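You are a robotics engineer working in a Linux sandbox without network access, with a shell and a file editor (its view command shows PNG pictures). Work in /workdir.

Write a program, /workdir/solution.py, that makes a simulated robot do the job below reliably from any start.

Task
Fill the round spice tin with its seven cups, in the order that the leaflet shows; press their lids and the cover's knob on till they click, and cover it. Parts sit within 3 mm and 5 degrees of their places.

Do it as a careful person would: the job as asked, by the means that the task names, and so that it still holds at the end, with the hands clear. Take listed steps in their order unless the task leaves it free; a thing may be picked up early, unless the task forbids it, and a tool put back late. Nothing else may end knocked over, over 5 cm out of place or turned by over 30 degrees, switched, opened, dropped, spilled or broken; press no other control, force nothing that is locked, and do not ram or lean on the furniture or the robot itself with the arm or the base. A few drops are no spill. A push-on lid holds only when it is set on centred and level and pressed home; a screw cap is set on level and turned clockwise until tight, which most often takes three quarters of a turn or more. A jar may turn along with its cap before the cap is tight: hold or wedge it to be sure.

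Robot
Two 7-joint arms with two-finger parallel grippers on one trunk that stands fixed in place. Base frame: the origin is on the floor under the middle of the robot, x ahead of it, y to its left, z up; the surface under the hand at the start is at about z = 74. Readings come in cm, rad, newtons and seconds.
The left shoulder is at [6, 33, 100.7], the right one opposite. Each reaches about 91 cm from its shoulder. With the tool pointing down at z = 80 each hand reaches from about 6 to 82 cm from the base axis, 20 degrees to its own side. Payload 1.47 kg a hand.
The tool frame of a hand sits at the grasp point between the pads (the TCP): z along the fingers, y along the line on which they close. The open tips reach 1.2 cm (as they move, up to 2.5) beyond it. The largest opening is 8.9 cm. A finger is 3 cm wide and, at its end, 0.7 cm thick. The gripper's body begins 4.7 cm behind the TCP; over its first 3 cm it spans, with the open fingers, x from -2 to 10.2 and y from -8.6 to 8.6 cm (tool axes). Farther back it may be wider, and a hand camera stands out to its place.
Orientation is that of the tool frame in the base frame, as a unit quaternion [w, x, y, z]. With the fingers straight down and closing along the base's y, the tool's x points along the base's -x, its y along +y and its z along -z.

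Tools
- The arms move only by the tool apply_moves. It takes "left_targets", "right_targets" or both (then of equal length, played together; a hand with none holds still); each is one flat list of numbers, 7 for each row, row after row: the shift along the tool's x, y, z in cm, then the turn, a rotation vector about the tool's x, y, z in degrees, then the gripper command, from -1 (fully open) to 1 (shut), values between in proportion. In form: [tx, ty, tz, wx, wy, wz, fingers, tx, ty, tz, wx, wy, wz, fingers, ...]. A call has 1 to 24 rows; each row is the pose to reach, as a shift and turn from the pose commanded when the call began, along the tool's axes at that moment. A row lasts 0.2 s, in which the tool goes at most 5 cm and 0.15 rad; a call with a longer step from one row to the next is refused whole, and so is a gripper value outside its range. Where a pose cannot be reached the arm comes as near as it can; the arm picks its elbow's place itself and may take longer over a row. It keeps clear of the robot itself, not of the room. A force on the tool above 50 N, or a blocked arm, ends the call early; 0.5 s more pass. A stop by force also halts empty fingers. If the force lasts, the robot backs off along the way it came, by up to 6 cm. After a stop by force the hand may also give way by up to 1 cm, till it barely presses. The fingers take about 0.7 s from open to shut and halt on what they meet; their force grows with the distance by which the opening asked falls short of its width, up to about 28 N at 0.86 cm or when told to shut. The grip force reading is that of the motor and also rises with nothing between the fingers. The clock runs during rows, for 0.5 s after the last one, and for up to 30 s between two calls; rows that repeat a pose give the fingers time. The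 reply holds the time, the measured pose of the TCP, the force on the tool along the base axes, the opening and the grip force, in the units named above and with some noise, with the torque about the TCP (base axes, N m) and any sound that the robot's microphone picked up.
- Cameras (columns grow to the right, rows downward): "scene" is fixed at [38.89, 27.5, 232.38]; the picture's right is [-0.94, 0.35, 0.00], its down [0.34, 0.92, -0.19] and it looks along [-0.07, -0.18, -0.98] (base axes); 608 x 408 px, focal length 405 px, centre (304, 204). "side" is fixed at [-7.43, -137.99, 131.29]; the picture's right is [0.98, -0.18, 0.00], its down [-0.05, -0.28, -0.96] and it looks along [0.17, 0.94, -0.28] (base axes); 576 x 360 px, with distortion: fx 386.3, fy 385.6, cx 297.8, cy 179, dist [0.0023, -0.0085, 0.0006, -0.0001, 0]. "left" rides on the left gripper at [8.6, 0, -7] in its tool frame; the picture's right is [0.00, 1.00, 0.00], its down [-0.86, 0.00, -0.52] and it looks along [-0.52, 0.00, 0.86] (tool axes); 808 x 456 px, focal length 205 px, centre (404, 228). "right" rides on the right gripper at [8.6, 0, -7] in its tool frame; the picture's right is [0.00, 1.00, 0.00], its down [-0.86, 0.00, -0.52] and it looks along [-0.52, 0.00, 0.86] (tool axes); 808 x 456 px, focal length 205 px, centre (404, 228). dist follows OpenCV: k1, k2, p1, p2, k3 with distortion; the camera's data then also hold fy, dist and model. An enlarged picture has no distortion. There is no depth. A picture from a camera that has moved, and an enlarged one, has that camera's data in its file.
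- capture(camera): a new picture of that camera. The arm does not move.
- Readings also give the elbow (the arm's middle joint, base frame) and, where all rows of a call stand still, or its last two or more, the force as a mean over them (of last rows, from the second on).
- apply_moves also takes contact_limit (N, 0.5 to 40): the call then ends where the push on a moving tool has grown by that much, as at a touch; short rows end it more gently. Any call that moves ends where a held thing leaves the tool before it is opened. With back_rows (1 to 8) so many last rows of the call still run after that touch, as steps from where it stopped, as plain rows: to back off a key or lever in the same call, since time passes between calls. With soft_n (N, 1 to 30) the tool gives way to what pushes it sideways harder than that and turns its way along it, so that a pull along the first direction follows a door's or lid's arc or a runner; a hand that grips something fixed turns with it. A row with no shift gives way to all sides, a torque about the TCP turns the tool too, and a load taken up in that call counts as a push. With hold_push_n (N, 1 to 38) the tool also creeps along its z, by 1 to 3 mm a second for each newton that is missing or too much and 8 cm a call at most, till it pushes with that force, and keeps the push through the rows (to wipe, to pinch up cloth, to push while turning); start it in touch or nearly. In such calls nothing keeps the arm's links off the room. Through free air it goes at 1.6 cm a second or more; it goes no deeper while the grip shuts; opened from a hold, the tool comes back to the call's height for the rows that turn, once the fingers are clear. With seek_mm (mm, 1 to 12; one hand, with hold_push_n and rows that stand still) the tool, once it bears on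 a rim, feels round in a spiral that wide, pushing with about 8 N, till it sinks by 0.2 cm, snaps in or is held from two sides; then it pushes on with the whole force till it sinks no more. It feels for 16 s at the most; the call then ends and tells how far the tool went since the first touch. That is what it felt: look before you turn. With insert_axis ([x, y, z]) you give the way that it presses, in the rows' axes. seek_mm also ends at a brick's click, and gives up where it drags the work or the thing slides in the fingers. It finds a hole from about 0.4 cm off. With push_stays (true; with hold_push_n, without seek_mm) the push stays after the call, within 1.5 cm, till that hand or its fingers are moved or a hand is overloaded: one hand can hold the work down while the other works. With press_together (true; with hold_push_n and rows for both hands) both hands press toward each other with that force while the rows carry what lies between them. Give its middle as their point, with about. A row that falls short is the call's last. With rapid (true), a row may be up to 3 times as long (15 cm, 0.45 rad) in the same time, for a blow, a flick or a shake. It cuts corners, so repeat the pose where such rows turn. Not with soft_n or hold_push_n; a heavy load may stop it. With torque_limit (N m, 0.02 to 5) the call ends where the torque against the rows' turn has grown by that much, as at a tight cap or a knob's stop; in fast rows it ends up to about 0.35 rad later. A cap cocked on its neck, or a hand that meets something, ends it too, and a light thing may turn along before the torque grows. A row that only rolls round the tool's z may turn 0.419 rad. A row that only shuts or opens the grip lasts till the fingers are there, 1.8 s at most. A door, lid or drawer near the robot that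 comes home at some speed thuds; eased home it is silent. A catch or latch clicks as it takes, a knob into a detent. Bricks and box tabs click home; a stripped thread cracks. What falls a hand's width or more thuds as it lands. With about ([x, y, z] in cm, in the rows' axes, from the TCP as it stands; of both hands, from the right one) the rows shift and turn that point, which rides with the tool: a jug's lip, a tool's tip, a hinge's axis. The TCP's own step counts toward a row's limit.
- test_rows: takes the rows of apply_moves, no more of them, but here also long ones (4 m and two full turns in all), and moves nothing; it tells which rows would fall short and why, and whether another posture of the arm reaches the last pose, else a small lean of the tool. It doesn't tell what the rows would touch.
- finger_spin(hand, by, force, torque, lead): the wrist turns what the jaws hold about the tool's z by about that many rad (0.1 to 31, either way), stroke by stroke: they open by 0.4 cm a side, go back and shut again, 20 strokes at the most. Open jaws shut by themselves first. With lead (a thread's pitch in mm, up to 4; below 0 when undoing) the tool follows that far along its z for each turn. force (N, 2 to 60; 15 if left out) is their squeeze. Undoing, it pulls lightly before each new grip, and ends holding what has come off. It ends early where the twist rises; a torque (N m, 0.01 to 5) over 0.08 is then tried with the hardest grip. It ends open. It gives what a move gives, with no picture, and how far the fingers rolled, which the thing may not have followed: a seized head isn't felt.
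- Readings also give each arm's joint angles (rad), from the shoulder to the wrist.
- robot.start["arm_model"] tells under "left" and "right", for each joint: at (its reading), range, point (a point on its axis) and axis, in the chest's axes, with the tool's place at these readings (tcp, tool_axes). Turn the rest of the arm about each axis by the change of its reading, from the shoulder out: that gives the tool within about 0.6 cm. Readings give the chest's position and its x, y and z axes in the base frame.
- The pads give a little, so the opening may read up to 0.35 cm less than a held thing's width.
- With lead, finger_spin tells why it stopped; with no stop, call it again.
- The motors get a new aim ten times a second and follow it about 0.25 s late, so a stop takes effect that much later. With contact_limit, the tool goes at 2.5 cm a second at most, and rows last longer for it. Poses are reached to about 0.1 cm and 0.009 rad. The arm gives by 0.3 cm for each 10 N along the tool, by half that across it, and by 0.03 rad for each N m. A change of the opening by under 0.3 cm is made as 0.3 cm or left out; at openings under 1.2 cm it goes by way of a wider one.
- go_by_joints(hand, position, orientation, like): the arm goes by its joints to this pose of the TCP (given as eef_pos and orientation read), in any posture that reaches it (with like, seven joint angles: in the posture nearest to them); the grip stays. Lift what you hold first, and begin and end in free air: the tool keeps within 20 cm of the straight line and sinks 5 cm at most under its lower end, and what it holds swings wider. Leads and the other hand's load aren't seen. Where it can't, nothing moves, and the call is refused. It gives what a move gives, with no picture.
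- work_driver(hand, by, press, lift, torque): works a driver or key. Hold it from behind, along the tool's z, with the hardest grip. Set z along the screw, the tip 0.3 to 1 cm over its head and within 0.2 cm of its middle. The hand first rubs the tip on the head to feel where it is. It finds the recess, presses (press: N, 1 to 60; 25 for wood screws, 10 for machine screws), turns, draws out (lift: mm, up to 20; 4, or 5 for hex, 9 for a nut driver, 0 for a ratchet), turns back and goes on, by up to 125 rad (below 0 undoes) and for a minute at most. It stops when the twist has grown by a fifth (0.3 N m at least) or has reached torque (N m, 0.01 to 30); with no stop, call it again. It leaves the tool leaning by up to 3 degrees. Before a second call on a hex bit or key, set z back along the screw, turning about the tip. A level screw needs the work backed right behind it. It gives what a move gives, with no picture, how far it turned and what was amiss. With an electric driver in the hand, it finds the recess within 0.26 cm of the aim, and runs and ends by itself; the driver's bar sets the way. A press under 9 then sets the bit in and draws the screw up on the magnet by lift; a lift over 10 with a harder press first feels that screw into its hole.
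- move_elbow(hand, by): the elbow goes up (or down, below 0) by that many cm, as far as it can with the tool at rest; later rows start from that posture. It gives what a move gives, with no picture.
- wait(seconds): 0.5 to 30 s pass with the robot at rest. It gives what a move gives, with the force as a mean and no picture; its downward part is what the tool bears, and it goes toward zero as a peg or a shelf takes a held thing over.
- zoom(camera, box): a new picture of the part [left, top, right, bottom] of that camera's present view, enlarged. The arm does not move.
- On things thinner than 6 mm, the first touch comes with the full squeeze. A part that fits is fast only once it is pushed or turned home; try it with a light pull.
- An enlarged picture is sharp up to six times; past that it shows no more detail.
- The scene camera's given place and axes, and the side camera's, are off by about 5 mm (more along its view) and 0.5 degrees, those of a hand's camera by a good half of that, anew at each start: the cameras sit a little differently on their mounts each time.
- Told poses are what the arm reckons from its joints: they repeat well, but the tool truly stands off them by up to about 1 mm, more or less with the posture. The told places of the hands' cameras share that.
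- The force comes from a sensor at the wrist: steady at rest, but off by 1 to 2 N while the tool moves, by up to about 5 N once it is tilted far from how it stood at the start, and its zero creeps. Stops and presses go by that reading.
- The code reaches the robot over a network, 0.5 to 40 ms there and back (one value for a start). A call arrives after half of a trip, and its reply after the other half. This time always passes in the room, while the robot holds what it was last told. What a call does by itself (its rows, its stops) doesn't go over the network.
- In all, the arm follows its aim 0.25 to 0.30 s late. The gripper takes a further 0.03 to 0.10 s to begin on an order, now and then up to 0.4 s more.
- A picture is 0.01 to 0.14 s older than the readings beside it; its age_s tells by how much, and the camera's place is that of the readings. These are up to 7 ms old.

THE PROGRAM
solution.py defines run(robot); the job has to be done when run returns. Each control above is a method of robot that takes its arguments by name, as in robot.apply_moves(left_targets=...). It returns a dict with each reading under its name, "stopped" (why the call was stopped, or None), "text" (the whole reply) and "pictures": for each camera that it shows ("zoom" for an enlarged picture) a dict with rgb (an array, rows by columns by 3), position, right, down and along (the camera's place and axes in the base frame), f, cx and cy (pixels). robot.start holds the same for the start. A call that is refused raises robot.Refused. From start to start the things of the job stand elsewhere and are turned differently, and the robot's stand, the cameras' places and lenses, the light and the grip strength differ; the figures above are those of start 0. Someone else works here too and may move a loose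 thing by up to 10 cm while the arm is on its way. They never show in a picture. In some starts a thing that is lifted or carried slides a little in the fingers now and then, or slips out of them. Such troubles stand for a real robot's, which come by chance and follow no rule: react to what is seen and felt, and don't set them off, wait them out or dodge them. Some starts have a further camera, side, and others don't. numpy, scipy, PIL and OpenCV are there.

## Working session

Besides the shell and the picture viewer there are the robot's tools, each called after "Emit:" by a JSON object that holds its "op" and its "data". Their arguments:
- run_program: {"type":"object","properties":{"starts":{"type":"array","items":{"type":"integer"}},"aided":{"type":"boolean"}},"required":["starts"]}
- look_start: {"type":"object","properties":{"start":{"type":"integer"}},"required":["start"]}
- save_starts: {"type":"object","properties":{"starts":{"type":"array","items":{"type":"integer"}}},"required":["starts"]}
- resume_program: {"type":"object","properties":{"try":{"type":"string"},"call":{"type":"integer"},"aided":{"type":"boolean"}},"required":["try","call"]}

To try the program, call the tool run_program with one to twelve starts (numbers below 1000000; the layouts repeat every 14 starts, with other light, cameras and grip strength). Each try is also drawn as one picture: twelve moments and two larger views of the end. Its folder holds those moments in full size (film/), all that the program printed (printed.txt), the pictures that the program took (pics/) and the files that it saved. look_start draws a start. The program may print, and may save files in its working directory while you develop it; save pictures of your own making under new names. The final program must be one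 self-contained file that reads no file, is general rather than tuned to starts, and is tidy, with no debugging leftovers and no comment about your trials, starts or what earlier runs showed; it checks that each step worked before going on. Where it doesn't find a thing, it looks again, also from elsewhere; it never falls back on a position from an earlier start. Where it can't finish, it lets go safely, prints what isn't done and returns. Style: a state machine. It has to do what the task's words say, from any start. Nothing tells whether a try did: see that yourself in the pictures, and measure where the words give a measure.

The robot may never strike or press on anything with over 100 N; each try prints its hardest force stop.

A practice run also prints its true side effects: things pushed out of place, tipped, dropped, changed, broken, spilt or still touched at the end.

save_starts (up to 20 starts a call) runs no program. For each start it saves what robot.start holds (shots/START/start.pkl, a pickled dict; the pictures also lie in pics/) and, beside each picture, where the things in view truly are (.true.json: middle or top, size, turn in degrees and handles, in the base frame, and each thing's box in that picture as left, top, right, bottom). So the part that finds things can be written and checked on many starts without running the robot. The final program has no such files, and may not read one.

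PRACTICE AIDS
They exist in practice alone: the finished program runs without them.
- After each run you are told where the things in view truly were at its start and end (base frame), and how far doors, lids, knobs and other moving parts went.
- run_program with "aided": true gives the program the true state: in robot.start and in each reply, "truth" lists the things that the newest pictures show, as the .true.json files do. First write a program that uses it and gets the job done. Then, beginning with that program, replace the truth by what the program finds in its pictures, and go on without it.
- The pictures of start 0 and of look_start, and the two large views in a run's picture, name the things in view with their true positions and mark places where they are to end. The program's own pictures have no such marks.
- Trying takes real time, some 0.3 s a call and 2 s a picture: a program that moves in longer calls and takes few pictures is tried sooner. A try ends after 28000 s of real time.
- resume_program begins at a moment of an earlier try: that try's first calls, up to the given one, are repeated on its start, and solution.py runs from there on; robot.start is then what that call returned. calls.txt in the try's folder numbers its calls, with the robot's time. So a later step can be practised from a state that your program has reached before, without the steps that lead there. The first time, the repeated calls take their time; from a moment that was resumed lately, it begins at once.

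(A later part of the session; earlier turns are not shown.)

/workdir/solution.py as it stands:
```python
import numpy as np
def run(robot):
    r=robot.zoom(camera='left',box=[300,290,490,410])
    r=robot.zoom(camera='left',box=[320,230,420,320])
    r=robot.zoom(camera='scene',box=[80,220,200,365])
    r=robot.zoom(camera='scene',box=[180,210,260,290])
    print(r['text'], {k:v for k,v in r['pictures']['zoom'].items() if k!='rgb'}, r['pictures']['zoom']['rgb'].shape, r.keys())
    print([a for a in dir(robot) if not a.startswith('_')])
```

Emit:
{"op": "run_program", "data": {"starts": [0], "aided": true}}

```text
start 0: the program ran to its end; ended at 0 s after 4 calls; force stops 0; side effects: none; picture: runs/002_start0/film.png
truly, at the start (base frame, cm): turmeric cup middle [49.8, 9.3, 76.0], turned 69.0 degrees; chilli powder cup middle [79.5, -31.6, 76.0], turned 130.0 degrees; urad dal cup middle [47.4, -14.9, 76.0], turned -18.0 degrees; mustard seed cup middle [48.1, -7.6, 76.0], turned 92.0 degrees; masoor dal cup middle [61.7, -30.0, 76.0], turned 100.0 degrees; cardamom cup middle [34.7, -10.8, 76.0], turned -34.0 degrees; cumin cup middle [48.3, 0.2, 76.0], turned 101.0 degrees; big steel cover middle [71.0, 25.7, 75.2], turned 87.0 degrees; window cup lid middle [53.9, 17.6, 75.0], turned -72.0 degrees; window cup lid middle [41.6, 15.5, 75.0], turned 76.0 degrees; window cup lid middle [53.8, 30.5, 75.0], turned 179.0 degrees; window cup lid middle [91.5, -23.9, 75.0], turned -48.0 degrees; window cup lid middle [63.1, -22.3, 75.0], turned -81.0 degrees; window cup lid middle [71.2, -23.0, 75.0], turned -25.0 degrees; window cup lid middle [62.6, -11.9, 75.0], turned -179.0 degrees; black cover knob middle [76.0, -16.4, 75.4],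 turned -174.0 degrees
truly, at the end (base frame, cm): turmeric cup middle [49.8, 9.3, 76.0], turned 69.0 degrees; chilli powder cup middle [79.5, -31.6, 76.0], turned 130.0 degrees; urad dal cup middle [47.4, -14.9, 76.0], turned -18.0 degrees; mustard seed cup middle [48.1, -7.6, 76.0], turned 92.0 degrees; masoor dal cup middle [61.7, -30.0, 76.0], turned 100.0 degrees; cardamom cup middle [34.7, -10.8, 76.0], turned -34.0 degrees; cumin cup middle [48.3, 0.2, 76.0], turned 101.0 degrees; big steel cover middle [71.0, 25.7, 75.2], turned 87.0 degrees; window cup lid middle [53.9, 17.6, 75.0], turned -72.0 degrees; window cup lid middle [41.6, 15.5, 75.0], turned 76.0 degrees; window cup lid middle [53.8, 30.5, 75.0], turned 179.0 degrees; window cup lid middle [91.5, -23.9, 75.0], turned -48.0 degrees; window cup lid middle [63.1, -22.3, 75.0], turned -81.0 degrees; window cup lid middle [71.2, -23.0, 75.0], turned -25.0 degrees; window cup lid middle [62.6, -11.9, 75.0], turned -179.0 degrees; black cover knob middle [76.0, -16.4, 75.4], turned -174.0 degrees
5.10 times; it has an f, cx and cy of its own {'position': array([ 38.89,  27.5 , 232.38]), 'right': array([-0.9369,  0.3495,  0.    ]), 'down': array([ 0.3431,  0.9197, -0.191 ]), 'along': array([-0.0667, -0.1789, -0.9816]), 'f': 2064.3, 'cx': 732.4, 'cy': -30.6, 'age_s': 0.084} (408, 608, 3) dict_keys(['stopped', 'text', '5.10 times; it has an f, cx and cy of its own', 'truth', 'pictures'])
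['Refused', 'start']
```

```bash
cd /workdir; ls -R runs; cat runs/002_start0/calls.txt; cat runs/002_start0/printed.txt
```

```text
runs:
002_start0

runs/002_start0:
calls.txt
film
film.png
pics
printed.txt
solution.py

runs/002_start0/film:
00_0s.png
01_0s.png
02_0s.png
03_0s.png
04_0s.png
05_0s.png
06_0s.png
07_0s.png
08_0s.png
09_0s.png
10_0s.png
11_0s.png

runs/002_start0/pics:
000_left.json
000_left.png
000_right.json
000_right.png
000_scene.json
000_scene.png
000_side.json
000_side.png
001_zoom.json
001_zoom.png
002_zoom.json
002_zoom.png
003_zoom.json
003_zoom.png
004_zoom.json
004_zoom.png
1 0.1 s zoom
2 0.1 s zoom
3 0.1 s zoom
4 0.1 s zoom
5.10 times; it has an f, cx and cy of its own {'position': array([ 38.89,  27.5 , 232.38]), 'right': array([-0.9369,  0.3495,  0.    ]), 'down': array([ 0.3431,  0.9197, -0.191 ]), 'along': array([-0.0667, -0.1789, -0.9816]), 'f': 2064.3, 'cx': 732.4, 'cy': -30.6, 'age_s': 0.084} (408, 608, 3) dict_keys(['stopped', 'text', '5.10 times; it has an f, cx and cy of its own', 'truth', 'pictures'])
['Refused', 'start']
```

View /workdir/runs/002_start0/pics/001_zoom.png

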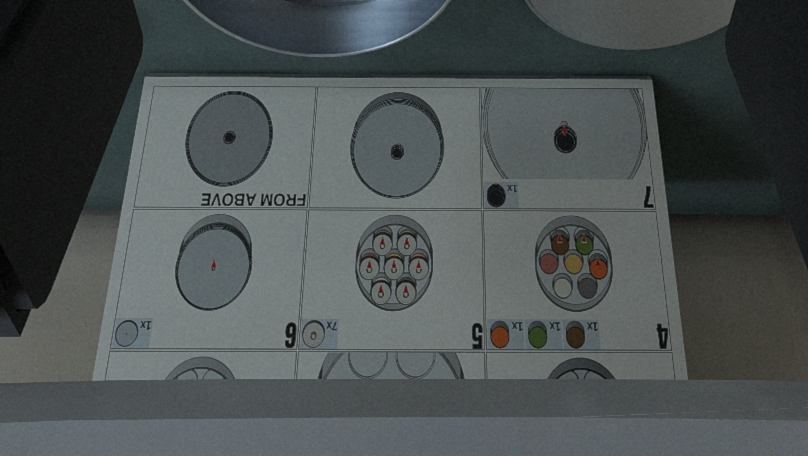

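View /workdir/runs/002_start0/pics/002_zoom.png

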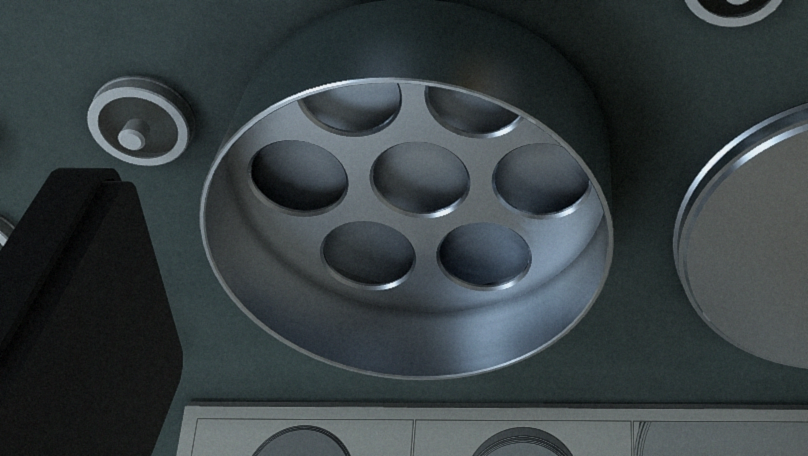

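View /workdir/runs/002_start0/pics/003_zoom.png

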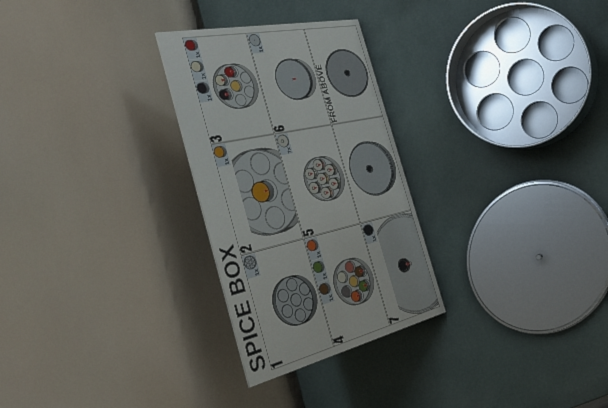

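View /workdir/runs/002_start0/film.png

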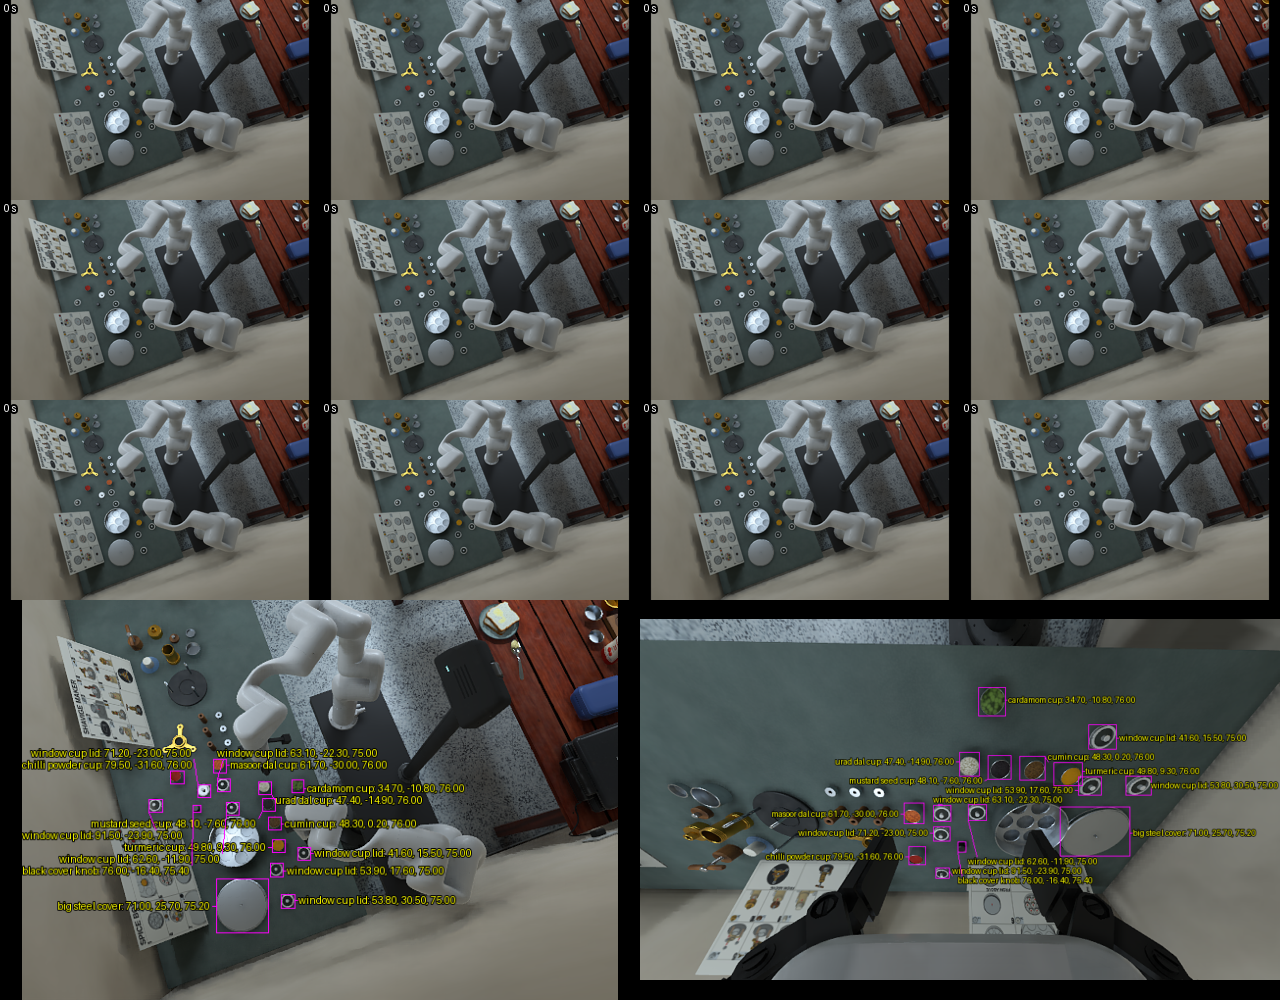

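```bash
cd /workdir; cat > lib0.py <<'E'
import numpy as np, cv2, time
from scipy.spatial.transform import Rotation as Rot
def quat2R(q): return Rot.from_quat([q[1],q[2],q[3],q[0]]).as_matrix()
def R2quat(R):
    q=Rot.from_matrix(R).as_quat(); return [q[3],q[0],q[1],q[2]]
DOWN=np.diag([-1.,1,-1])
def down(yaw=0,pitch=0):
    # pitch>0: fingers lean outward (along heading)
    return Rot.from_euler('z',yaw,degrees=True).as_matrix()@Rot.from_euler('y',-pitch,degrees=True).as_matrix()@DOWN
class Arm:
    def __init__(s,robot,name):
        s.r=robot;s.n=name;s.g=-1.;s.take(robot.start);s.cp=s.p.copy();s.cR=s.R.copy()
        s.g=max(-1,min(1,1-2*s.w/8.88))
    def take(s,r):
        s.last=r
        s.p=np.array(r[s.n+'_eef_pos']);s.R=quat2R(r[s.n+'_orientation']);s.f=np.array(r[s.n+'_ft_force']);s.w=r[s.n+'_grip_width'];s.gf=r[s.n+'_gripper_force']
        s.q=r.get(s.n+'_joint angles');s.tq=np.array(r[s.n+'_wrist_torque'])
    def go(s,p=None,R=None,g=None,step=4.,astep=.13,hold=0,quiet=False,**kw):
        p=s.cp if p is None else np.array(p,float); R=s.cR if R is None else R
        g=s.g if g is None else g
        p0,R0=s.cp.copy(),s.cR.copy()
        rv=Rot.from_matrix(R0.T@R).as_rotvec()
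        n=int(max(1,np.ceil(np.linalg.norm(p-p0)/step),np.ceil(np.linalg.norm(rv)/astep)))
        P=[(p0+(p-p0)*k/n,R0@Rot.from_rotvec(rv*k/n).as_matrix()) for k in range(1,n+1)]
        P+=[P[-1]]*hold
        for i in range(0,len(P),24):
            rows=[]
            for pp,RR in P[i:i+24]:
                rows+=list(s.cR.T@(pp-s.cp))+list(Rot.from_matrix(s.cR.T@RR).as_rotvec(degrees=True))+[g]
            r=s.r.apply_moves(**{s.n+'_targets':[float(x) for x in rows]},**kw)
            s.take(r);s.g=g
            s.cp,s.cR=P[i:i+24][-1][0].copy(),P[i:i+24][-1][1].copy()
            if r['stopped'] or 'hold_push_n' in kw:
                s.cp,s.cR=s.p.copy(),s.R.copy();break
        if not quiet: s.show(p,R)
        return r
    def show(s,p=None,R=None):
        r=s.last
        e='' if p is None else f"err {np.round(s.p-p,2)} {np.degrees(Rot.from_matrix(R.T@s.R).as_rotvec()).round(2)}"
        extra={k:v for k,v in r.items() if not k.startswith(('left_','right_','chest')) and k not in('text','truth','pictures','clock','stopped')}
        print(f"t={r.get('clock')} {s.n} p={s.p} {e} f={s.f} tq={s.tq} w={s.w} gf={s.gf} stop={r['stopped']} {extra} pics={list(r.get('pictures',{}))}")
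    def open(s,w): return 1-2*w/8.88
def proj(pic,P):
    d=np.array(P,float)-pic['position']
    z=d@pic['along']
    return np.stack([pic['cx']+pic['f']*(d@pic['right'])/z,pic['cy']+pic['f']*(d@pic['down'])/z],-1)
def zoom_at(robot,arm,P,mag):
    c=arm.p+arm.R@np.array([8.6,0,-7]);pic=dict(position=c,right=arm.R@[0,1,0],down=arm.R@[-.857,0,-.515],along=arm.R@[-.515,0,.857],f=204.7,cx=404,cy=228)
    u,v=proj(pic,P);w,h=404/mag,228/mag
    u=np.clip(u,w,808-w);v=np.clip(v,h,456-h)
    return robot.zoom(camera=arm.n,box=[int(u-w),int(v-h),int(u+w),int(v+h)])['pictures']['zoom']
E
cat > exp.py <<'E'
def run(robot):
    L=Arm(robot,'left');Rr=Arm(robot,'right')
    r=L.go([62,14,112],down(0,35))
    print(r['text'])
    zoom_at(robot,L,[95,14,88],2.2)
    L.go([58,4,100],down(0,-25))
    zoom_at(robot,L,[67,4,78],2.5)
    L.go([60,25.7,90],down(0,0))
    zoom_at(robot,L,[71,25.7,76],5)
    L.go([50,17.6,82],down(0,0))
    zoom_at(robot,L,[53.9,17.6,75],4)
    L.go([47,9.3,84],down(0,0))
    zoom_at(robot,L,[49.8,9.3,76],3)
    L.go([47,20,100],down(0,0))
    Rr.go([70,-16.4,84],down(0,0))
    zoom_at(robot,Rr,[76,-16.4,75.4],6)
    robot.zoom(camera='scene',box=[85,225,185,292])
    robot.zoom(camera='scene',box=[92,285,192,352])
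E
cat lib0.py exp.py > solution.py
```

```text
(no output)
```

Emit:
{"op": "run_program", "data": {"starts": [0], "aided": true}}

```text
start 0: the program ran to its end; ended at 15 s after 15 calls; force stops 0; side effects: none; picture: runs/003_start0/film.png
truly, at the start (base frame, cm): turmeric cup middle [49.8, 9.3, 76.0], turned 69.0 degrees; chilli powder cup middle [79.5, -31.6, 76.0], turned 130.0 degrees; urad dal cup middle [47.4, -14.9, 76.0], turned -18.0 degrees; mustard seed cup middle [48.1, -7.6, 76.0], turned 92.0 degrees; masoor dal cup middle [61.7, -30.0, 76.0], turned 100.0 degrees; cardamom cup middle [34.7, -10.8, 76.0], turned -34.0 degrees; cumin cup middle [48.3, 0.2, 76.0], turned 101.0 degrees; big steel cover middle [71.0, 25.7, 75.2], turned 87.0 degrees; window cup lid middle [53.9, 17.6, 75.0], turned -72.0 degrees; window cup lid middle [41.6, 15.5, 75.0], turned 76.0 degrees; window cup lid middle [53.8, 30.5, 75.0], turned 179.0 degrees; window cup lid middle [91.5, -23.9, 75.0], turned -48.0 degrees; window cup lid middle [63.1, -22.3, 75.0], turned -81.0 degrees; window cup lid middle [71.2, -23.0, 75.0], turned -25.0 degrees; window cup lid middle [62.6, -11.9, 75.0], turned -179.0 degrees; black cover knob middle [76.0, -16.4, 75.4], turned -174.0 degrees
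truly, at the end (base frame, cm): turmeric cup middle [49.8, 9.3, 76.0], turned 69.0 degrees; chilli powder cup middle [79.5, -31.6, 76.0], turned 130.0 degrees; urad dal cup middle [47.4, -14.9, 76.0], turned -18.0 degrees; mustard seed cup middle [48.1, -7.6, 76.0], turned 92.0 degrees; masoor dal cup middle [61.7, -30.0, 76.0], turned 100.0 degrees; cardamom cup middle [34.7, -10.8, 76.0], turned -34.0 degrees; cumin cup middle [48.3, 0.2, 76.0], turned 101.0 degrees; big steel cover middle [71.0, 25.7, 75.2], turned 87.0 degrees; window cup lid middle [53.9, 17.6, 75.0], turned -72.0 degrees; window cup lid middle [41.6, 15.5, 75.0], turned 76.0 degrees; window cup lid middle [53.8, 30.5, 75.0], turned 179.0 degrees; window cup lid middle [91.5, -23.9, 75.0], turned -48.0 degrees; window cup lid middle [63.1, -22.3, 75.0], turned -81.0 degrees; window cup lid middle [71.2, -23.0, 75.0], turned -25.0 degrees; window cup lid middle [62.6, -11.9, 75.0], turned -179.0 degrees; black cover knob middle [76.0, -16.4, 75.4], turned -174.0 degrees
t=2.0 left p=[ 62.04  13.9  112.03] err [ 0.04 -0.1   0.03] [0.18 0.2  0.18] f=[-0.8 -0.1  1.7] tq=[0.02 0.01 0.  ] w=8.88 gf=0.0 stop=None {"left joints allow a turn about the tool's z of": [0.349, -5.585]} pics=[]
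clock: 2.0
left_eef_pos: [62.04, 13.9, 112.03]
left_orientation: [0.299, 0.002, 0.954, -0.001]
left_ft_force: [-0.8, -0.1, 1.7]
left_wrist_torque: [0.02, 0.01, 0.0]
left_grip_width: 8.88
left_gripper_force: 0.0
left_joint angles: [0.581, -0.024, -0.19, 1.861, -0.323, 0.759, -2.583]
left_elbow: [10.18, 31.39, 130.1]
right_eef_pos: [43.12, -16.8, 106.77]
right_orientation: [0.0, 0.0, 1.0, 0.0]
right_ft_force: [0.0, -0.3, 0.0]
right_wrist_torque: [0.04, -0.01, 0.0]
right_grip_width: 8.88
right_gripper_force: 0.1
right_joint angles: [1.145, -0.319, -0.621, 2.011, -0.187, 1.396, -2.562]
right_elbow: [6.6, -38.99, 129.88]
left joints allow a turn about the tool's z of: [0.349, -5.585]
chest position: [0.0, -0.01, 100.7]
chest axes: [[1.0, 0.0, 0.0], [0.0, 1.0, 0.0], [0.0, 0.0, 1.0]]
t=4.4 left p=[ 58.45   4.98 100.95] err [0.45 0.98 0.95] [ 0.   -5.66  0.  ] f=[ 0.4 -0.1 -1.1] tq=[0.   0.09 0.01] w=8.88 gf=0.1 stop=None {'left hand out of reach, approached as far as the arm can': 'row 9 (row 9: the arm is stretched; short by 1.6 cm and 0.105 rad)', "left joints allow a turn about the tool's z of": [0.349, -5.76]} pics=[]
t=7.2 left p=[61.49 26.52 91.41] err [1.49 0.82 1.41] [ 0.   -5.73  0.11] f=[-0.1  0.1  0.4] tq=[-0.01 -0.01  0.  ] w=8.88 gf=0.1 stop=None {"left joints allow a turn about the tool's z of": [0.0, -6.283]} pics=[]
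t=9.4 left p=[52.29 18.54 82.44] err [2.29 0.94 0.44] [ 0.   -5.73  0.11] f=[-0.1 -0.2  0.1] tq=[ 0.03 -0.01  0.01] w=8.88 gf=0.1 stop=None {"left joints allow a turn about the tool's z of": [0.349, -6.283]} pics=[]
t=10.7 left p=[49.1  10.22 84.09] err [2.1  0.92 0.09] [ 0.   -5.73  0.11] f=[-0.2  0.1  0.1] tq=[-0.01 -0.03  0.01] w=8.88 gf=0.1 stop=None {"left joints allow a turn about the tool's z of": [0.524, -6.283]} pics=[]
t=13.1 left p=[ 47.47  20.9  100.03] err [0.47 0.9  0.03] [ 0.   -5.73  0.11] f=[-0.1 -0.1  0.2] tq=[ 0.02 -0.01  0.  ] w=8.88 gf=0.1 stop=None {"left joints allow a turn about the tool's z of": [0.349, -5.934]} pics=[]
t=15.4 right p=[ 70.08 -16.41  83.99] err [ 0.08 -0.01 -0.01] [0.11 0.11 0.  ] f=[-0.4  0.5 -0.6] tq=[-0.04 -0.08  0.  ] w=8.88 gf=0.2 stop=None {"right joints allow a turn about the tool's z of": [6.283, 0.0]} pics=[]
```

```bash
cd /workdir; ls runs/003_start0/pics; cat > tmp/grid.py <<'E'
import sys,numpy as np,cv2
out=sys.argv[1];cols=int(sys.argv[2]);W=int(sys.argv[3]);fs=sys.argv[4:]
ims=[]
for f in fs:
    im=cv2.imread(f);h,w=im.shape[:2]
    im=cv2.resize(im,(W,int(h*W/w)),interpolation=cv2.INTER_AREA if W<w else cv2.INTER_CUBIC)
    cv2.putText(im,'/'.join(f.split('/')[-3::2])[:-4],(3,14),0,.45,(0,255,255),1)
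    ims.append(im)
H=max(i.shape[0] for i in ims)
ims=[np.pad(i,((0,H-i.shape[0]),(0,0),(0,0))) for i in ims]
while len(ims)%cols: ims.append(ims[0]*0)
cv2.imwrite(out,np.vstack([np.hstack(ims[i:i+cols]) for i in range(0,len(ims),cols)]))
E
python3 tmp/grid.py tmp/g.png 2 808 runs/003_start0/pics/*zoom.png
```

```text
000_left.json
000_left.png
000_right.json
000_right.png
000_scene.json
000_scene.png
000_side.json
000_side.png
002_zoom.json
002_zoom.png
004_zoom.json
004_zoom.png
007_zoom.json
007_zoom.png
009_zoom.json
009_zoom.png
011_zoom.json
011_zoom.png
015_zoom.json
015_zoom.png
016_zoom.json
016_zoom.png
017_zoom.json
017_zoom.png
```

View /workdir/tmp/g.png

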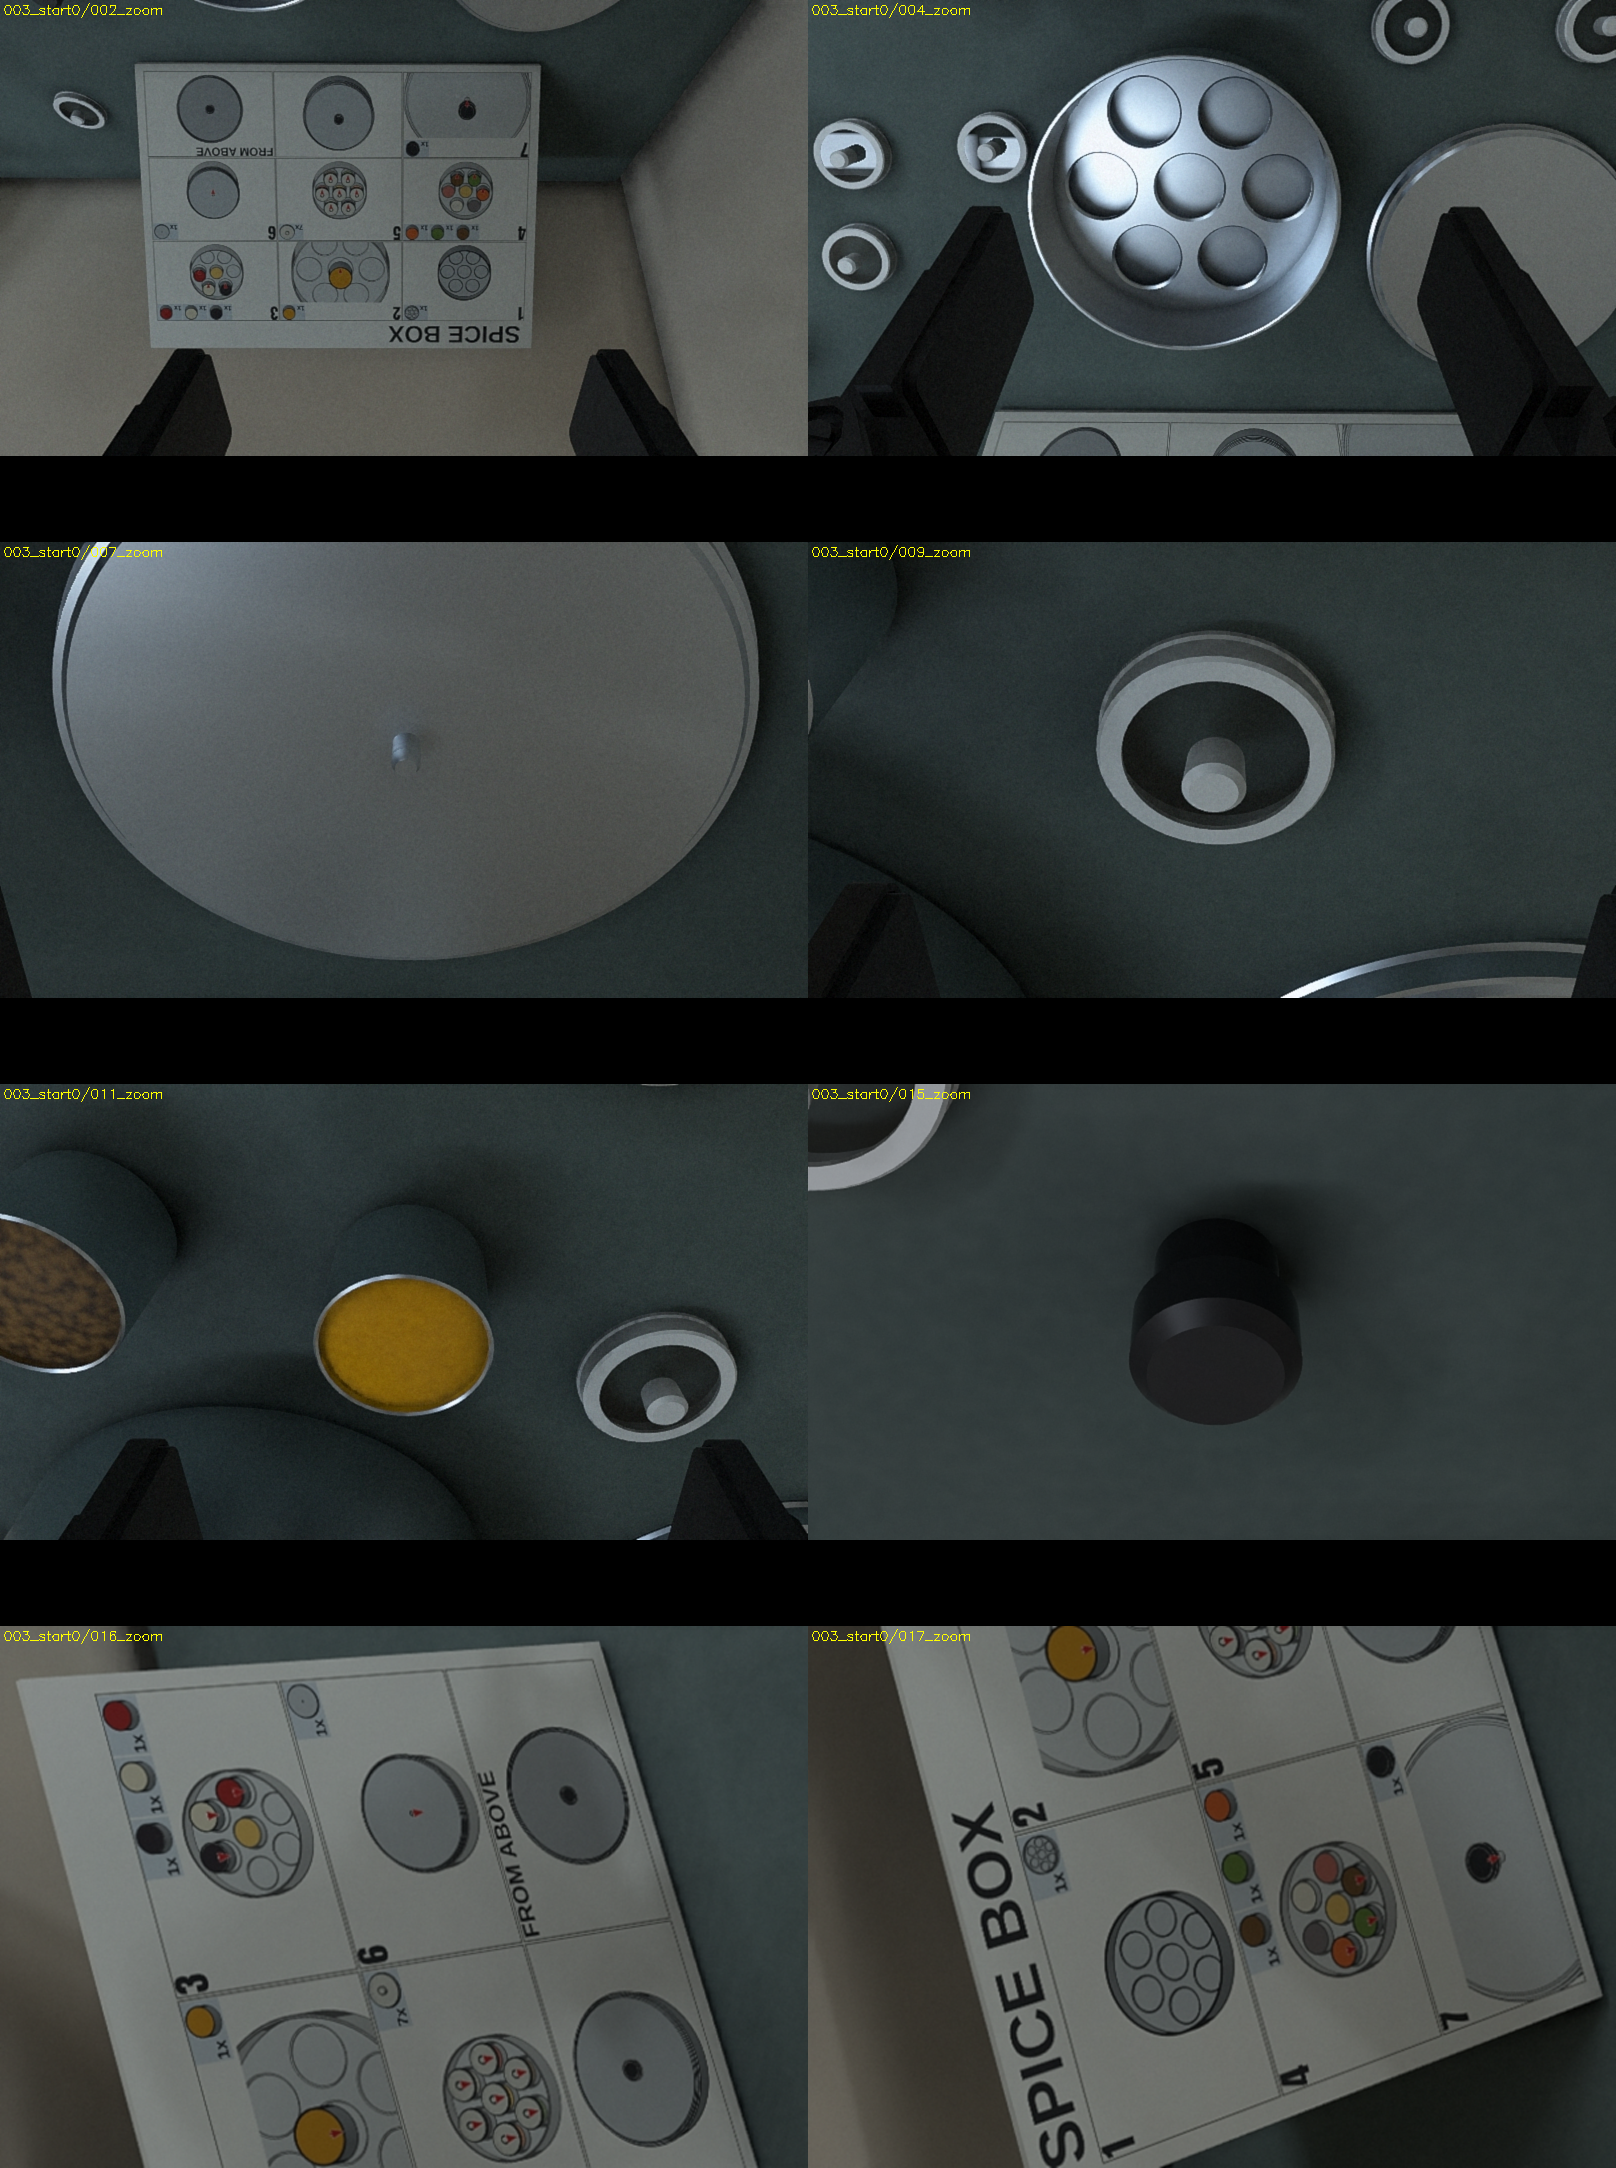

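```bash
cd /workdir; python3 - <<'E'
s=open('lib0.py').read()
s=s.replace("""        p0,R0=s.cp.copy(),s.cR.copy()
""","""        if np.linalg.norm(s.cp-s.p)>.25 and np.linalg.norm(s.f)<4 or Rot.from_matrix(s.cR.T@s.R).magnitude()>.02: s.cp,s.cR=s.p.copy(),s.R.copy()
        p0,R0=s.cp.copy(),s.cR.copy()
""")
s=s.replace("if r['stopped'] or 'hold_push_n' in kw:","if r['stopped'] or 'hold_push_n' in kw or 'out of reach' in r['text']:")
s+='''
def zoom_fixed(robot,cam,P,mag):
    pic=robot.start['pictures'][cam];H,W=pic['rgb'].shape[:2]
    u,v=proj(pic,P);w,h=W/2/mag,H/2/mag
    u=np.clip(u,w,W-w);v=np.clip(v,h,H-h)
    return robot.zoom(camera=cam,box=[int(u-w),int(v-h),int(u+w),int(v+h)])['pictures']['zoom']
'''
open('lib0.py','w').write(s)
E
cat > exp.py <<'E'
def run(robot):
    L=Arm(robot,'left');Rr=Arm(robot,'right')
    Rr.go([30,-60,112],down(-30,0))
    Rr.go([22,-70,120],down(-114,0))
    for w in (8.88,5.2,1.3):
        Rr.go(g=Rr.open(w),hold=3)
        zoom_fixed(robot,'side',Rr.p+[0,0,3],4)
    zoom_fixed(robot,'side',Rr.p+[0,0,14],1.5)
    Rr.go([22,-70,120],down(-204,0),g=Rr.open(5.2))
    zoom_fixed(robot,'side',Rr.p+[0,0,3],4)
    zoom_fixed(robot,'side',Rr.p+[0,0,14],1.5)
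    T=np.array([67,4,78])
    for yaw,d,h in [(0,2,90),(-30,0,100),(50,2,92),(100,2,92),(160,4,95),(215,4,92),(260,2,92)]:
        u=np.array([np.cos(np.radians(yaw)),np.sin(np.radians(yaw)),0])
        p=T-u*d;p[2]=h
        L.go(p,down(yaw,0))
        zoom_at(robot,L,T,2.0)
E
cat lib0.py exp.py > solution.py
```

```text
(no output)
```

Emit:
{"op": "run_program", "data": {"starts": [0]}}

```text
start 0: the program ran to its end; ended at 31 s after 26 calls; force stops 0; side effects: none; picture: runs/004_start0/film.png
truly, at the start (base frame, cm): turmeric cup middle [49.8, 9.3, 76.0], turned 69.0 degrees; chilli powder cup middle [79.5, -31.6, 76.0], turned 130.0 degrees; urad dal cup middle [47.4, -14.9, 76.0], turned -18.0 degrees; mustard seed cup middle [48.1, -7.6, 76.0], turned 92.0 degrees; masoor dal cup middle [61.7, -30.0, 76.0], turned 100.0 degrees; cardamom cup middle [34.7, -10.8, 76.0], turned -34.0 degrees; cumin cup middle [48.3, 0.2, 76.0], turned 101.0 degrees; big steel cover middle [71.0, 25.7, 75.2], turned 87.0 degrees; window cup lid middle [53.9, 17.6, 75.0], turned -72.0 degrees; window cup lid middle [41.6, 15.5, 75.0], turned 76.0 degrees; window cup lid middle [53.8, 30.5, 75.0], turned 179.0 degrees; window cup lid middle [91.5, -23.9, 75.0], turned -48.0 degrees; window cup lid middle [63.1, -22.3, 75.0], turned -81.0 degrees; window cup lid middle [71.2, -23.0, 75.0], turned -25.0 degrees; window cup lid middle [62.6, -11.9, 75.0], turned -179.0 degrees; black cover knob middle [76.0, -16.4, 75.4], turned -174.0 degrees
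truly, at the end (base frame, cm): turmeric cup middle [49.8, 9.3, 76.0], turned 69.0 degrees; chilli powder cup middle [79.5, -31.6, 76.0], turned 130.0 degrees; urad dal cup middle [47.4, -14.9, 76.0], turned -18.0 degrees; mustard seed cup middle [48.1, -7.6, 76.0], turned 92.0 degrees; masoor dal cup middle [61.7, -30.0, 76.0], turned 100.0 degrees; cardamom cup middle [34.7, -10.8, 76.0], turned -34.0 degrees; cumin cup middle [48.3, 0.2, 76.0], turned 101.0 degrees; big steel cover middle [71.0, 25.7, 75.2], turned 87.0 degrees; window cup lid middle [53.9, 17.6, 75.0], turned -72.0 degrees; window cup lid middle [41.6, 15.5, 75.0], turned 76.0 degrees; window cup lid middle [53.8, 30.5, 75.0], turned 179.0 degrees; window cup lid middle [91.5, -23.9, 75.0], turned -48.0 degrees; window cup lid middle [63.1, -22.3, 75.0], turned -81.0 degrees; window cup lid middle [71.2, -23.0, 75.0], turned -25.0 degrees; window cup lid middle [62.6, -11.9, 75.0], turned -179.0 degrees; black cover knob middle [76.0, -16.4, 75.4], turned -174.0 degrees
0.04 -0.06] [ 0.    0.   -0.01] f=[-0.2  0.2  0.3] tq=[-0.03 -0.03 -0.01] w=8.88 gf=0.0 stop=None {"right joints allow a turn about the tool's z of": [5.236, -1.745]} pics=[]
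t=9.1 right p=[ 22.02 -70.04 119.94] err [ 0.02 -0.04 -0.06] [ 0.    0.   -0.01] f=[-0.2  0.   0.1] tq=[ 0.   -0.02 -0.01] w=5.2 gf=0.1 stop=None {"right joints allow a turn about the tool's z of": [5.236, -1.745]} pics=[]
t=10.9 right p=[ 22.02 -70.04 119.94] err [ 0.02 -0.04 -0.06] [ 0.    0.   -0.01] f=[-0.5  0.1  0.1] tq=[-0.01 -0.07 -0.01] w=1.29 gf=0.1 stop=None {"right joints allow a turn about the tool's z of": [5.236, -1.745]} pics=[]
t=14.0 right p=[ 21.95 -70.01 119.96] err [-0.05 -0.01 -0.04] [ 0.09 -0.14  0.01] f=[-0.3 -0.4  0. ] tq=[ 0.04 -0.03  0.  ] w=5.2 gf=0.1 stop=None {"right joints allow a turn about the tool's z of": [3.665, -3.316]} pics=[]
t=17.2 left p=[64.99  3.92 90.13] err [-0.01 -0.08  0.13] [-0.11  0.11 -0.11] f=[-0.1  0.1  0. ] tq=[-0.01 -0.01 -0.01] w=8.88 gf=0.1 stop=None {"left joints allow a turn about the tool's z of": [0.349, -6.109]} pics=[]
t=19.7 left p=[ 67.02   3.86 100.01] err [ 0.02 -0.14  0.01] [ 0.08 -0.14  0.13] f=[-0.1  0.   0. ] tq=[0.01 0.   0.  ] w=8.88 gf=0.1 stop=None {"left joints allow a turn about the tool's z of": [0.0, -6.283]} pics=[]
t=22.4 left p=[65.68  2.33 91.99] err [-0.03 -0.14 -0.01] [-0.1  -0.05  0.2 ] f=[-0.1  0.  -0.1] tq=[ 0.01 -0.02  0.  ] w=8.88 gf=0.1 stop=None {"left joints allow a turn about the tool's z of": [1.571, -4.887]} pics=[]
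t=24.6 left p=[67.38  1.94 92.05] err [ 0.03 -0.09  0.05] [-0.07 -0.09 -0.14] f=[0.1 0.  0.1] tq=[ 0.02 -0.01  0.  ] w=8.88 gf=0.1 stop=None {"left joints allow a turn about the tool's z of": [2.443, -4.014]} pics=[]
t=26.4 left p=[69.02  2.35 93.57] err [-1.74 -0.28 -1.43] [-0.09  0.13 26.16] f=[ 0.   0.  -0.1] tq=[0. 0. 0.] w=8.88 gf=0.0 stop=None {'left hand out of reach, approached as far as the arm can': 'row 6 (row 6: the arm is stretched; short by 0.7 cm and 0.105 rad)', "left joints allow a turn about the tool's z of": [2.793, -3.491]} pics=[]
t=29.1 left p=[70.29  6.33 92.01] err [0.01 0.04 0.01] [ 0.03 -0.11  0.09] f=[ 0.  -0.4  0.1] tq=[ 0.05 -0.01 -0.01] w=8.88 gf=0.1 stop=None {"left joints allow a turn about the tool's z of": [4.189, -2.094]} pics=[]
t=31.3 left p=[67.32  6.01 91.98] err [-0.03  0.04 -0.02] [ 0.07 -0.09  0.14] f=[ 0.  -0.1 -0.2] tq=[ 0.03 -0.01  0.  ] w=8.88 gf=0.0 stop=None {"left joints allow a turn about the tool's z of": [5.061, -1.396]} pics=[]
```

```bash
cd /workdir; d=runs/004_start0/pics; ls $d/*zoom.png; python3 tmp/grid.py tmp/g.png 2 864 $(ls $d/*zoom.png | head -6); python3 tmp/grid.py tmp/g2.png 2 808 $(ls $d/*zoom.png | tail -7 | head -6)
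```

```text
runs/004_start0/pics/005_zoom.png
runs/004_start0/pics/007_zoom.png
runs/004_start0/pics/009_zoom.png
runs/004_start0/pics/010_zoom.png
runs/004_start0/pics/013_zoom.png
runs/004_start0/pics/014_zoom.png
runs/004_start0/pics/016_zoom.png
runs/004_start0/pics/019_zoom.png
runs/004_start0/pics/021_zoom.png
runs/004_start0/pics/023_zoom.png
runs/004_start0/pics/026_zoom.png
runs/004_start0/pics/028_zoom.png
runs/004_start0/pics/030_zoom.png
```

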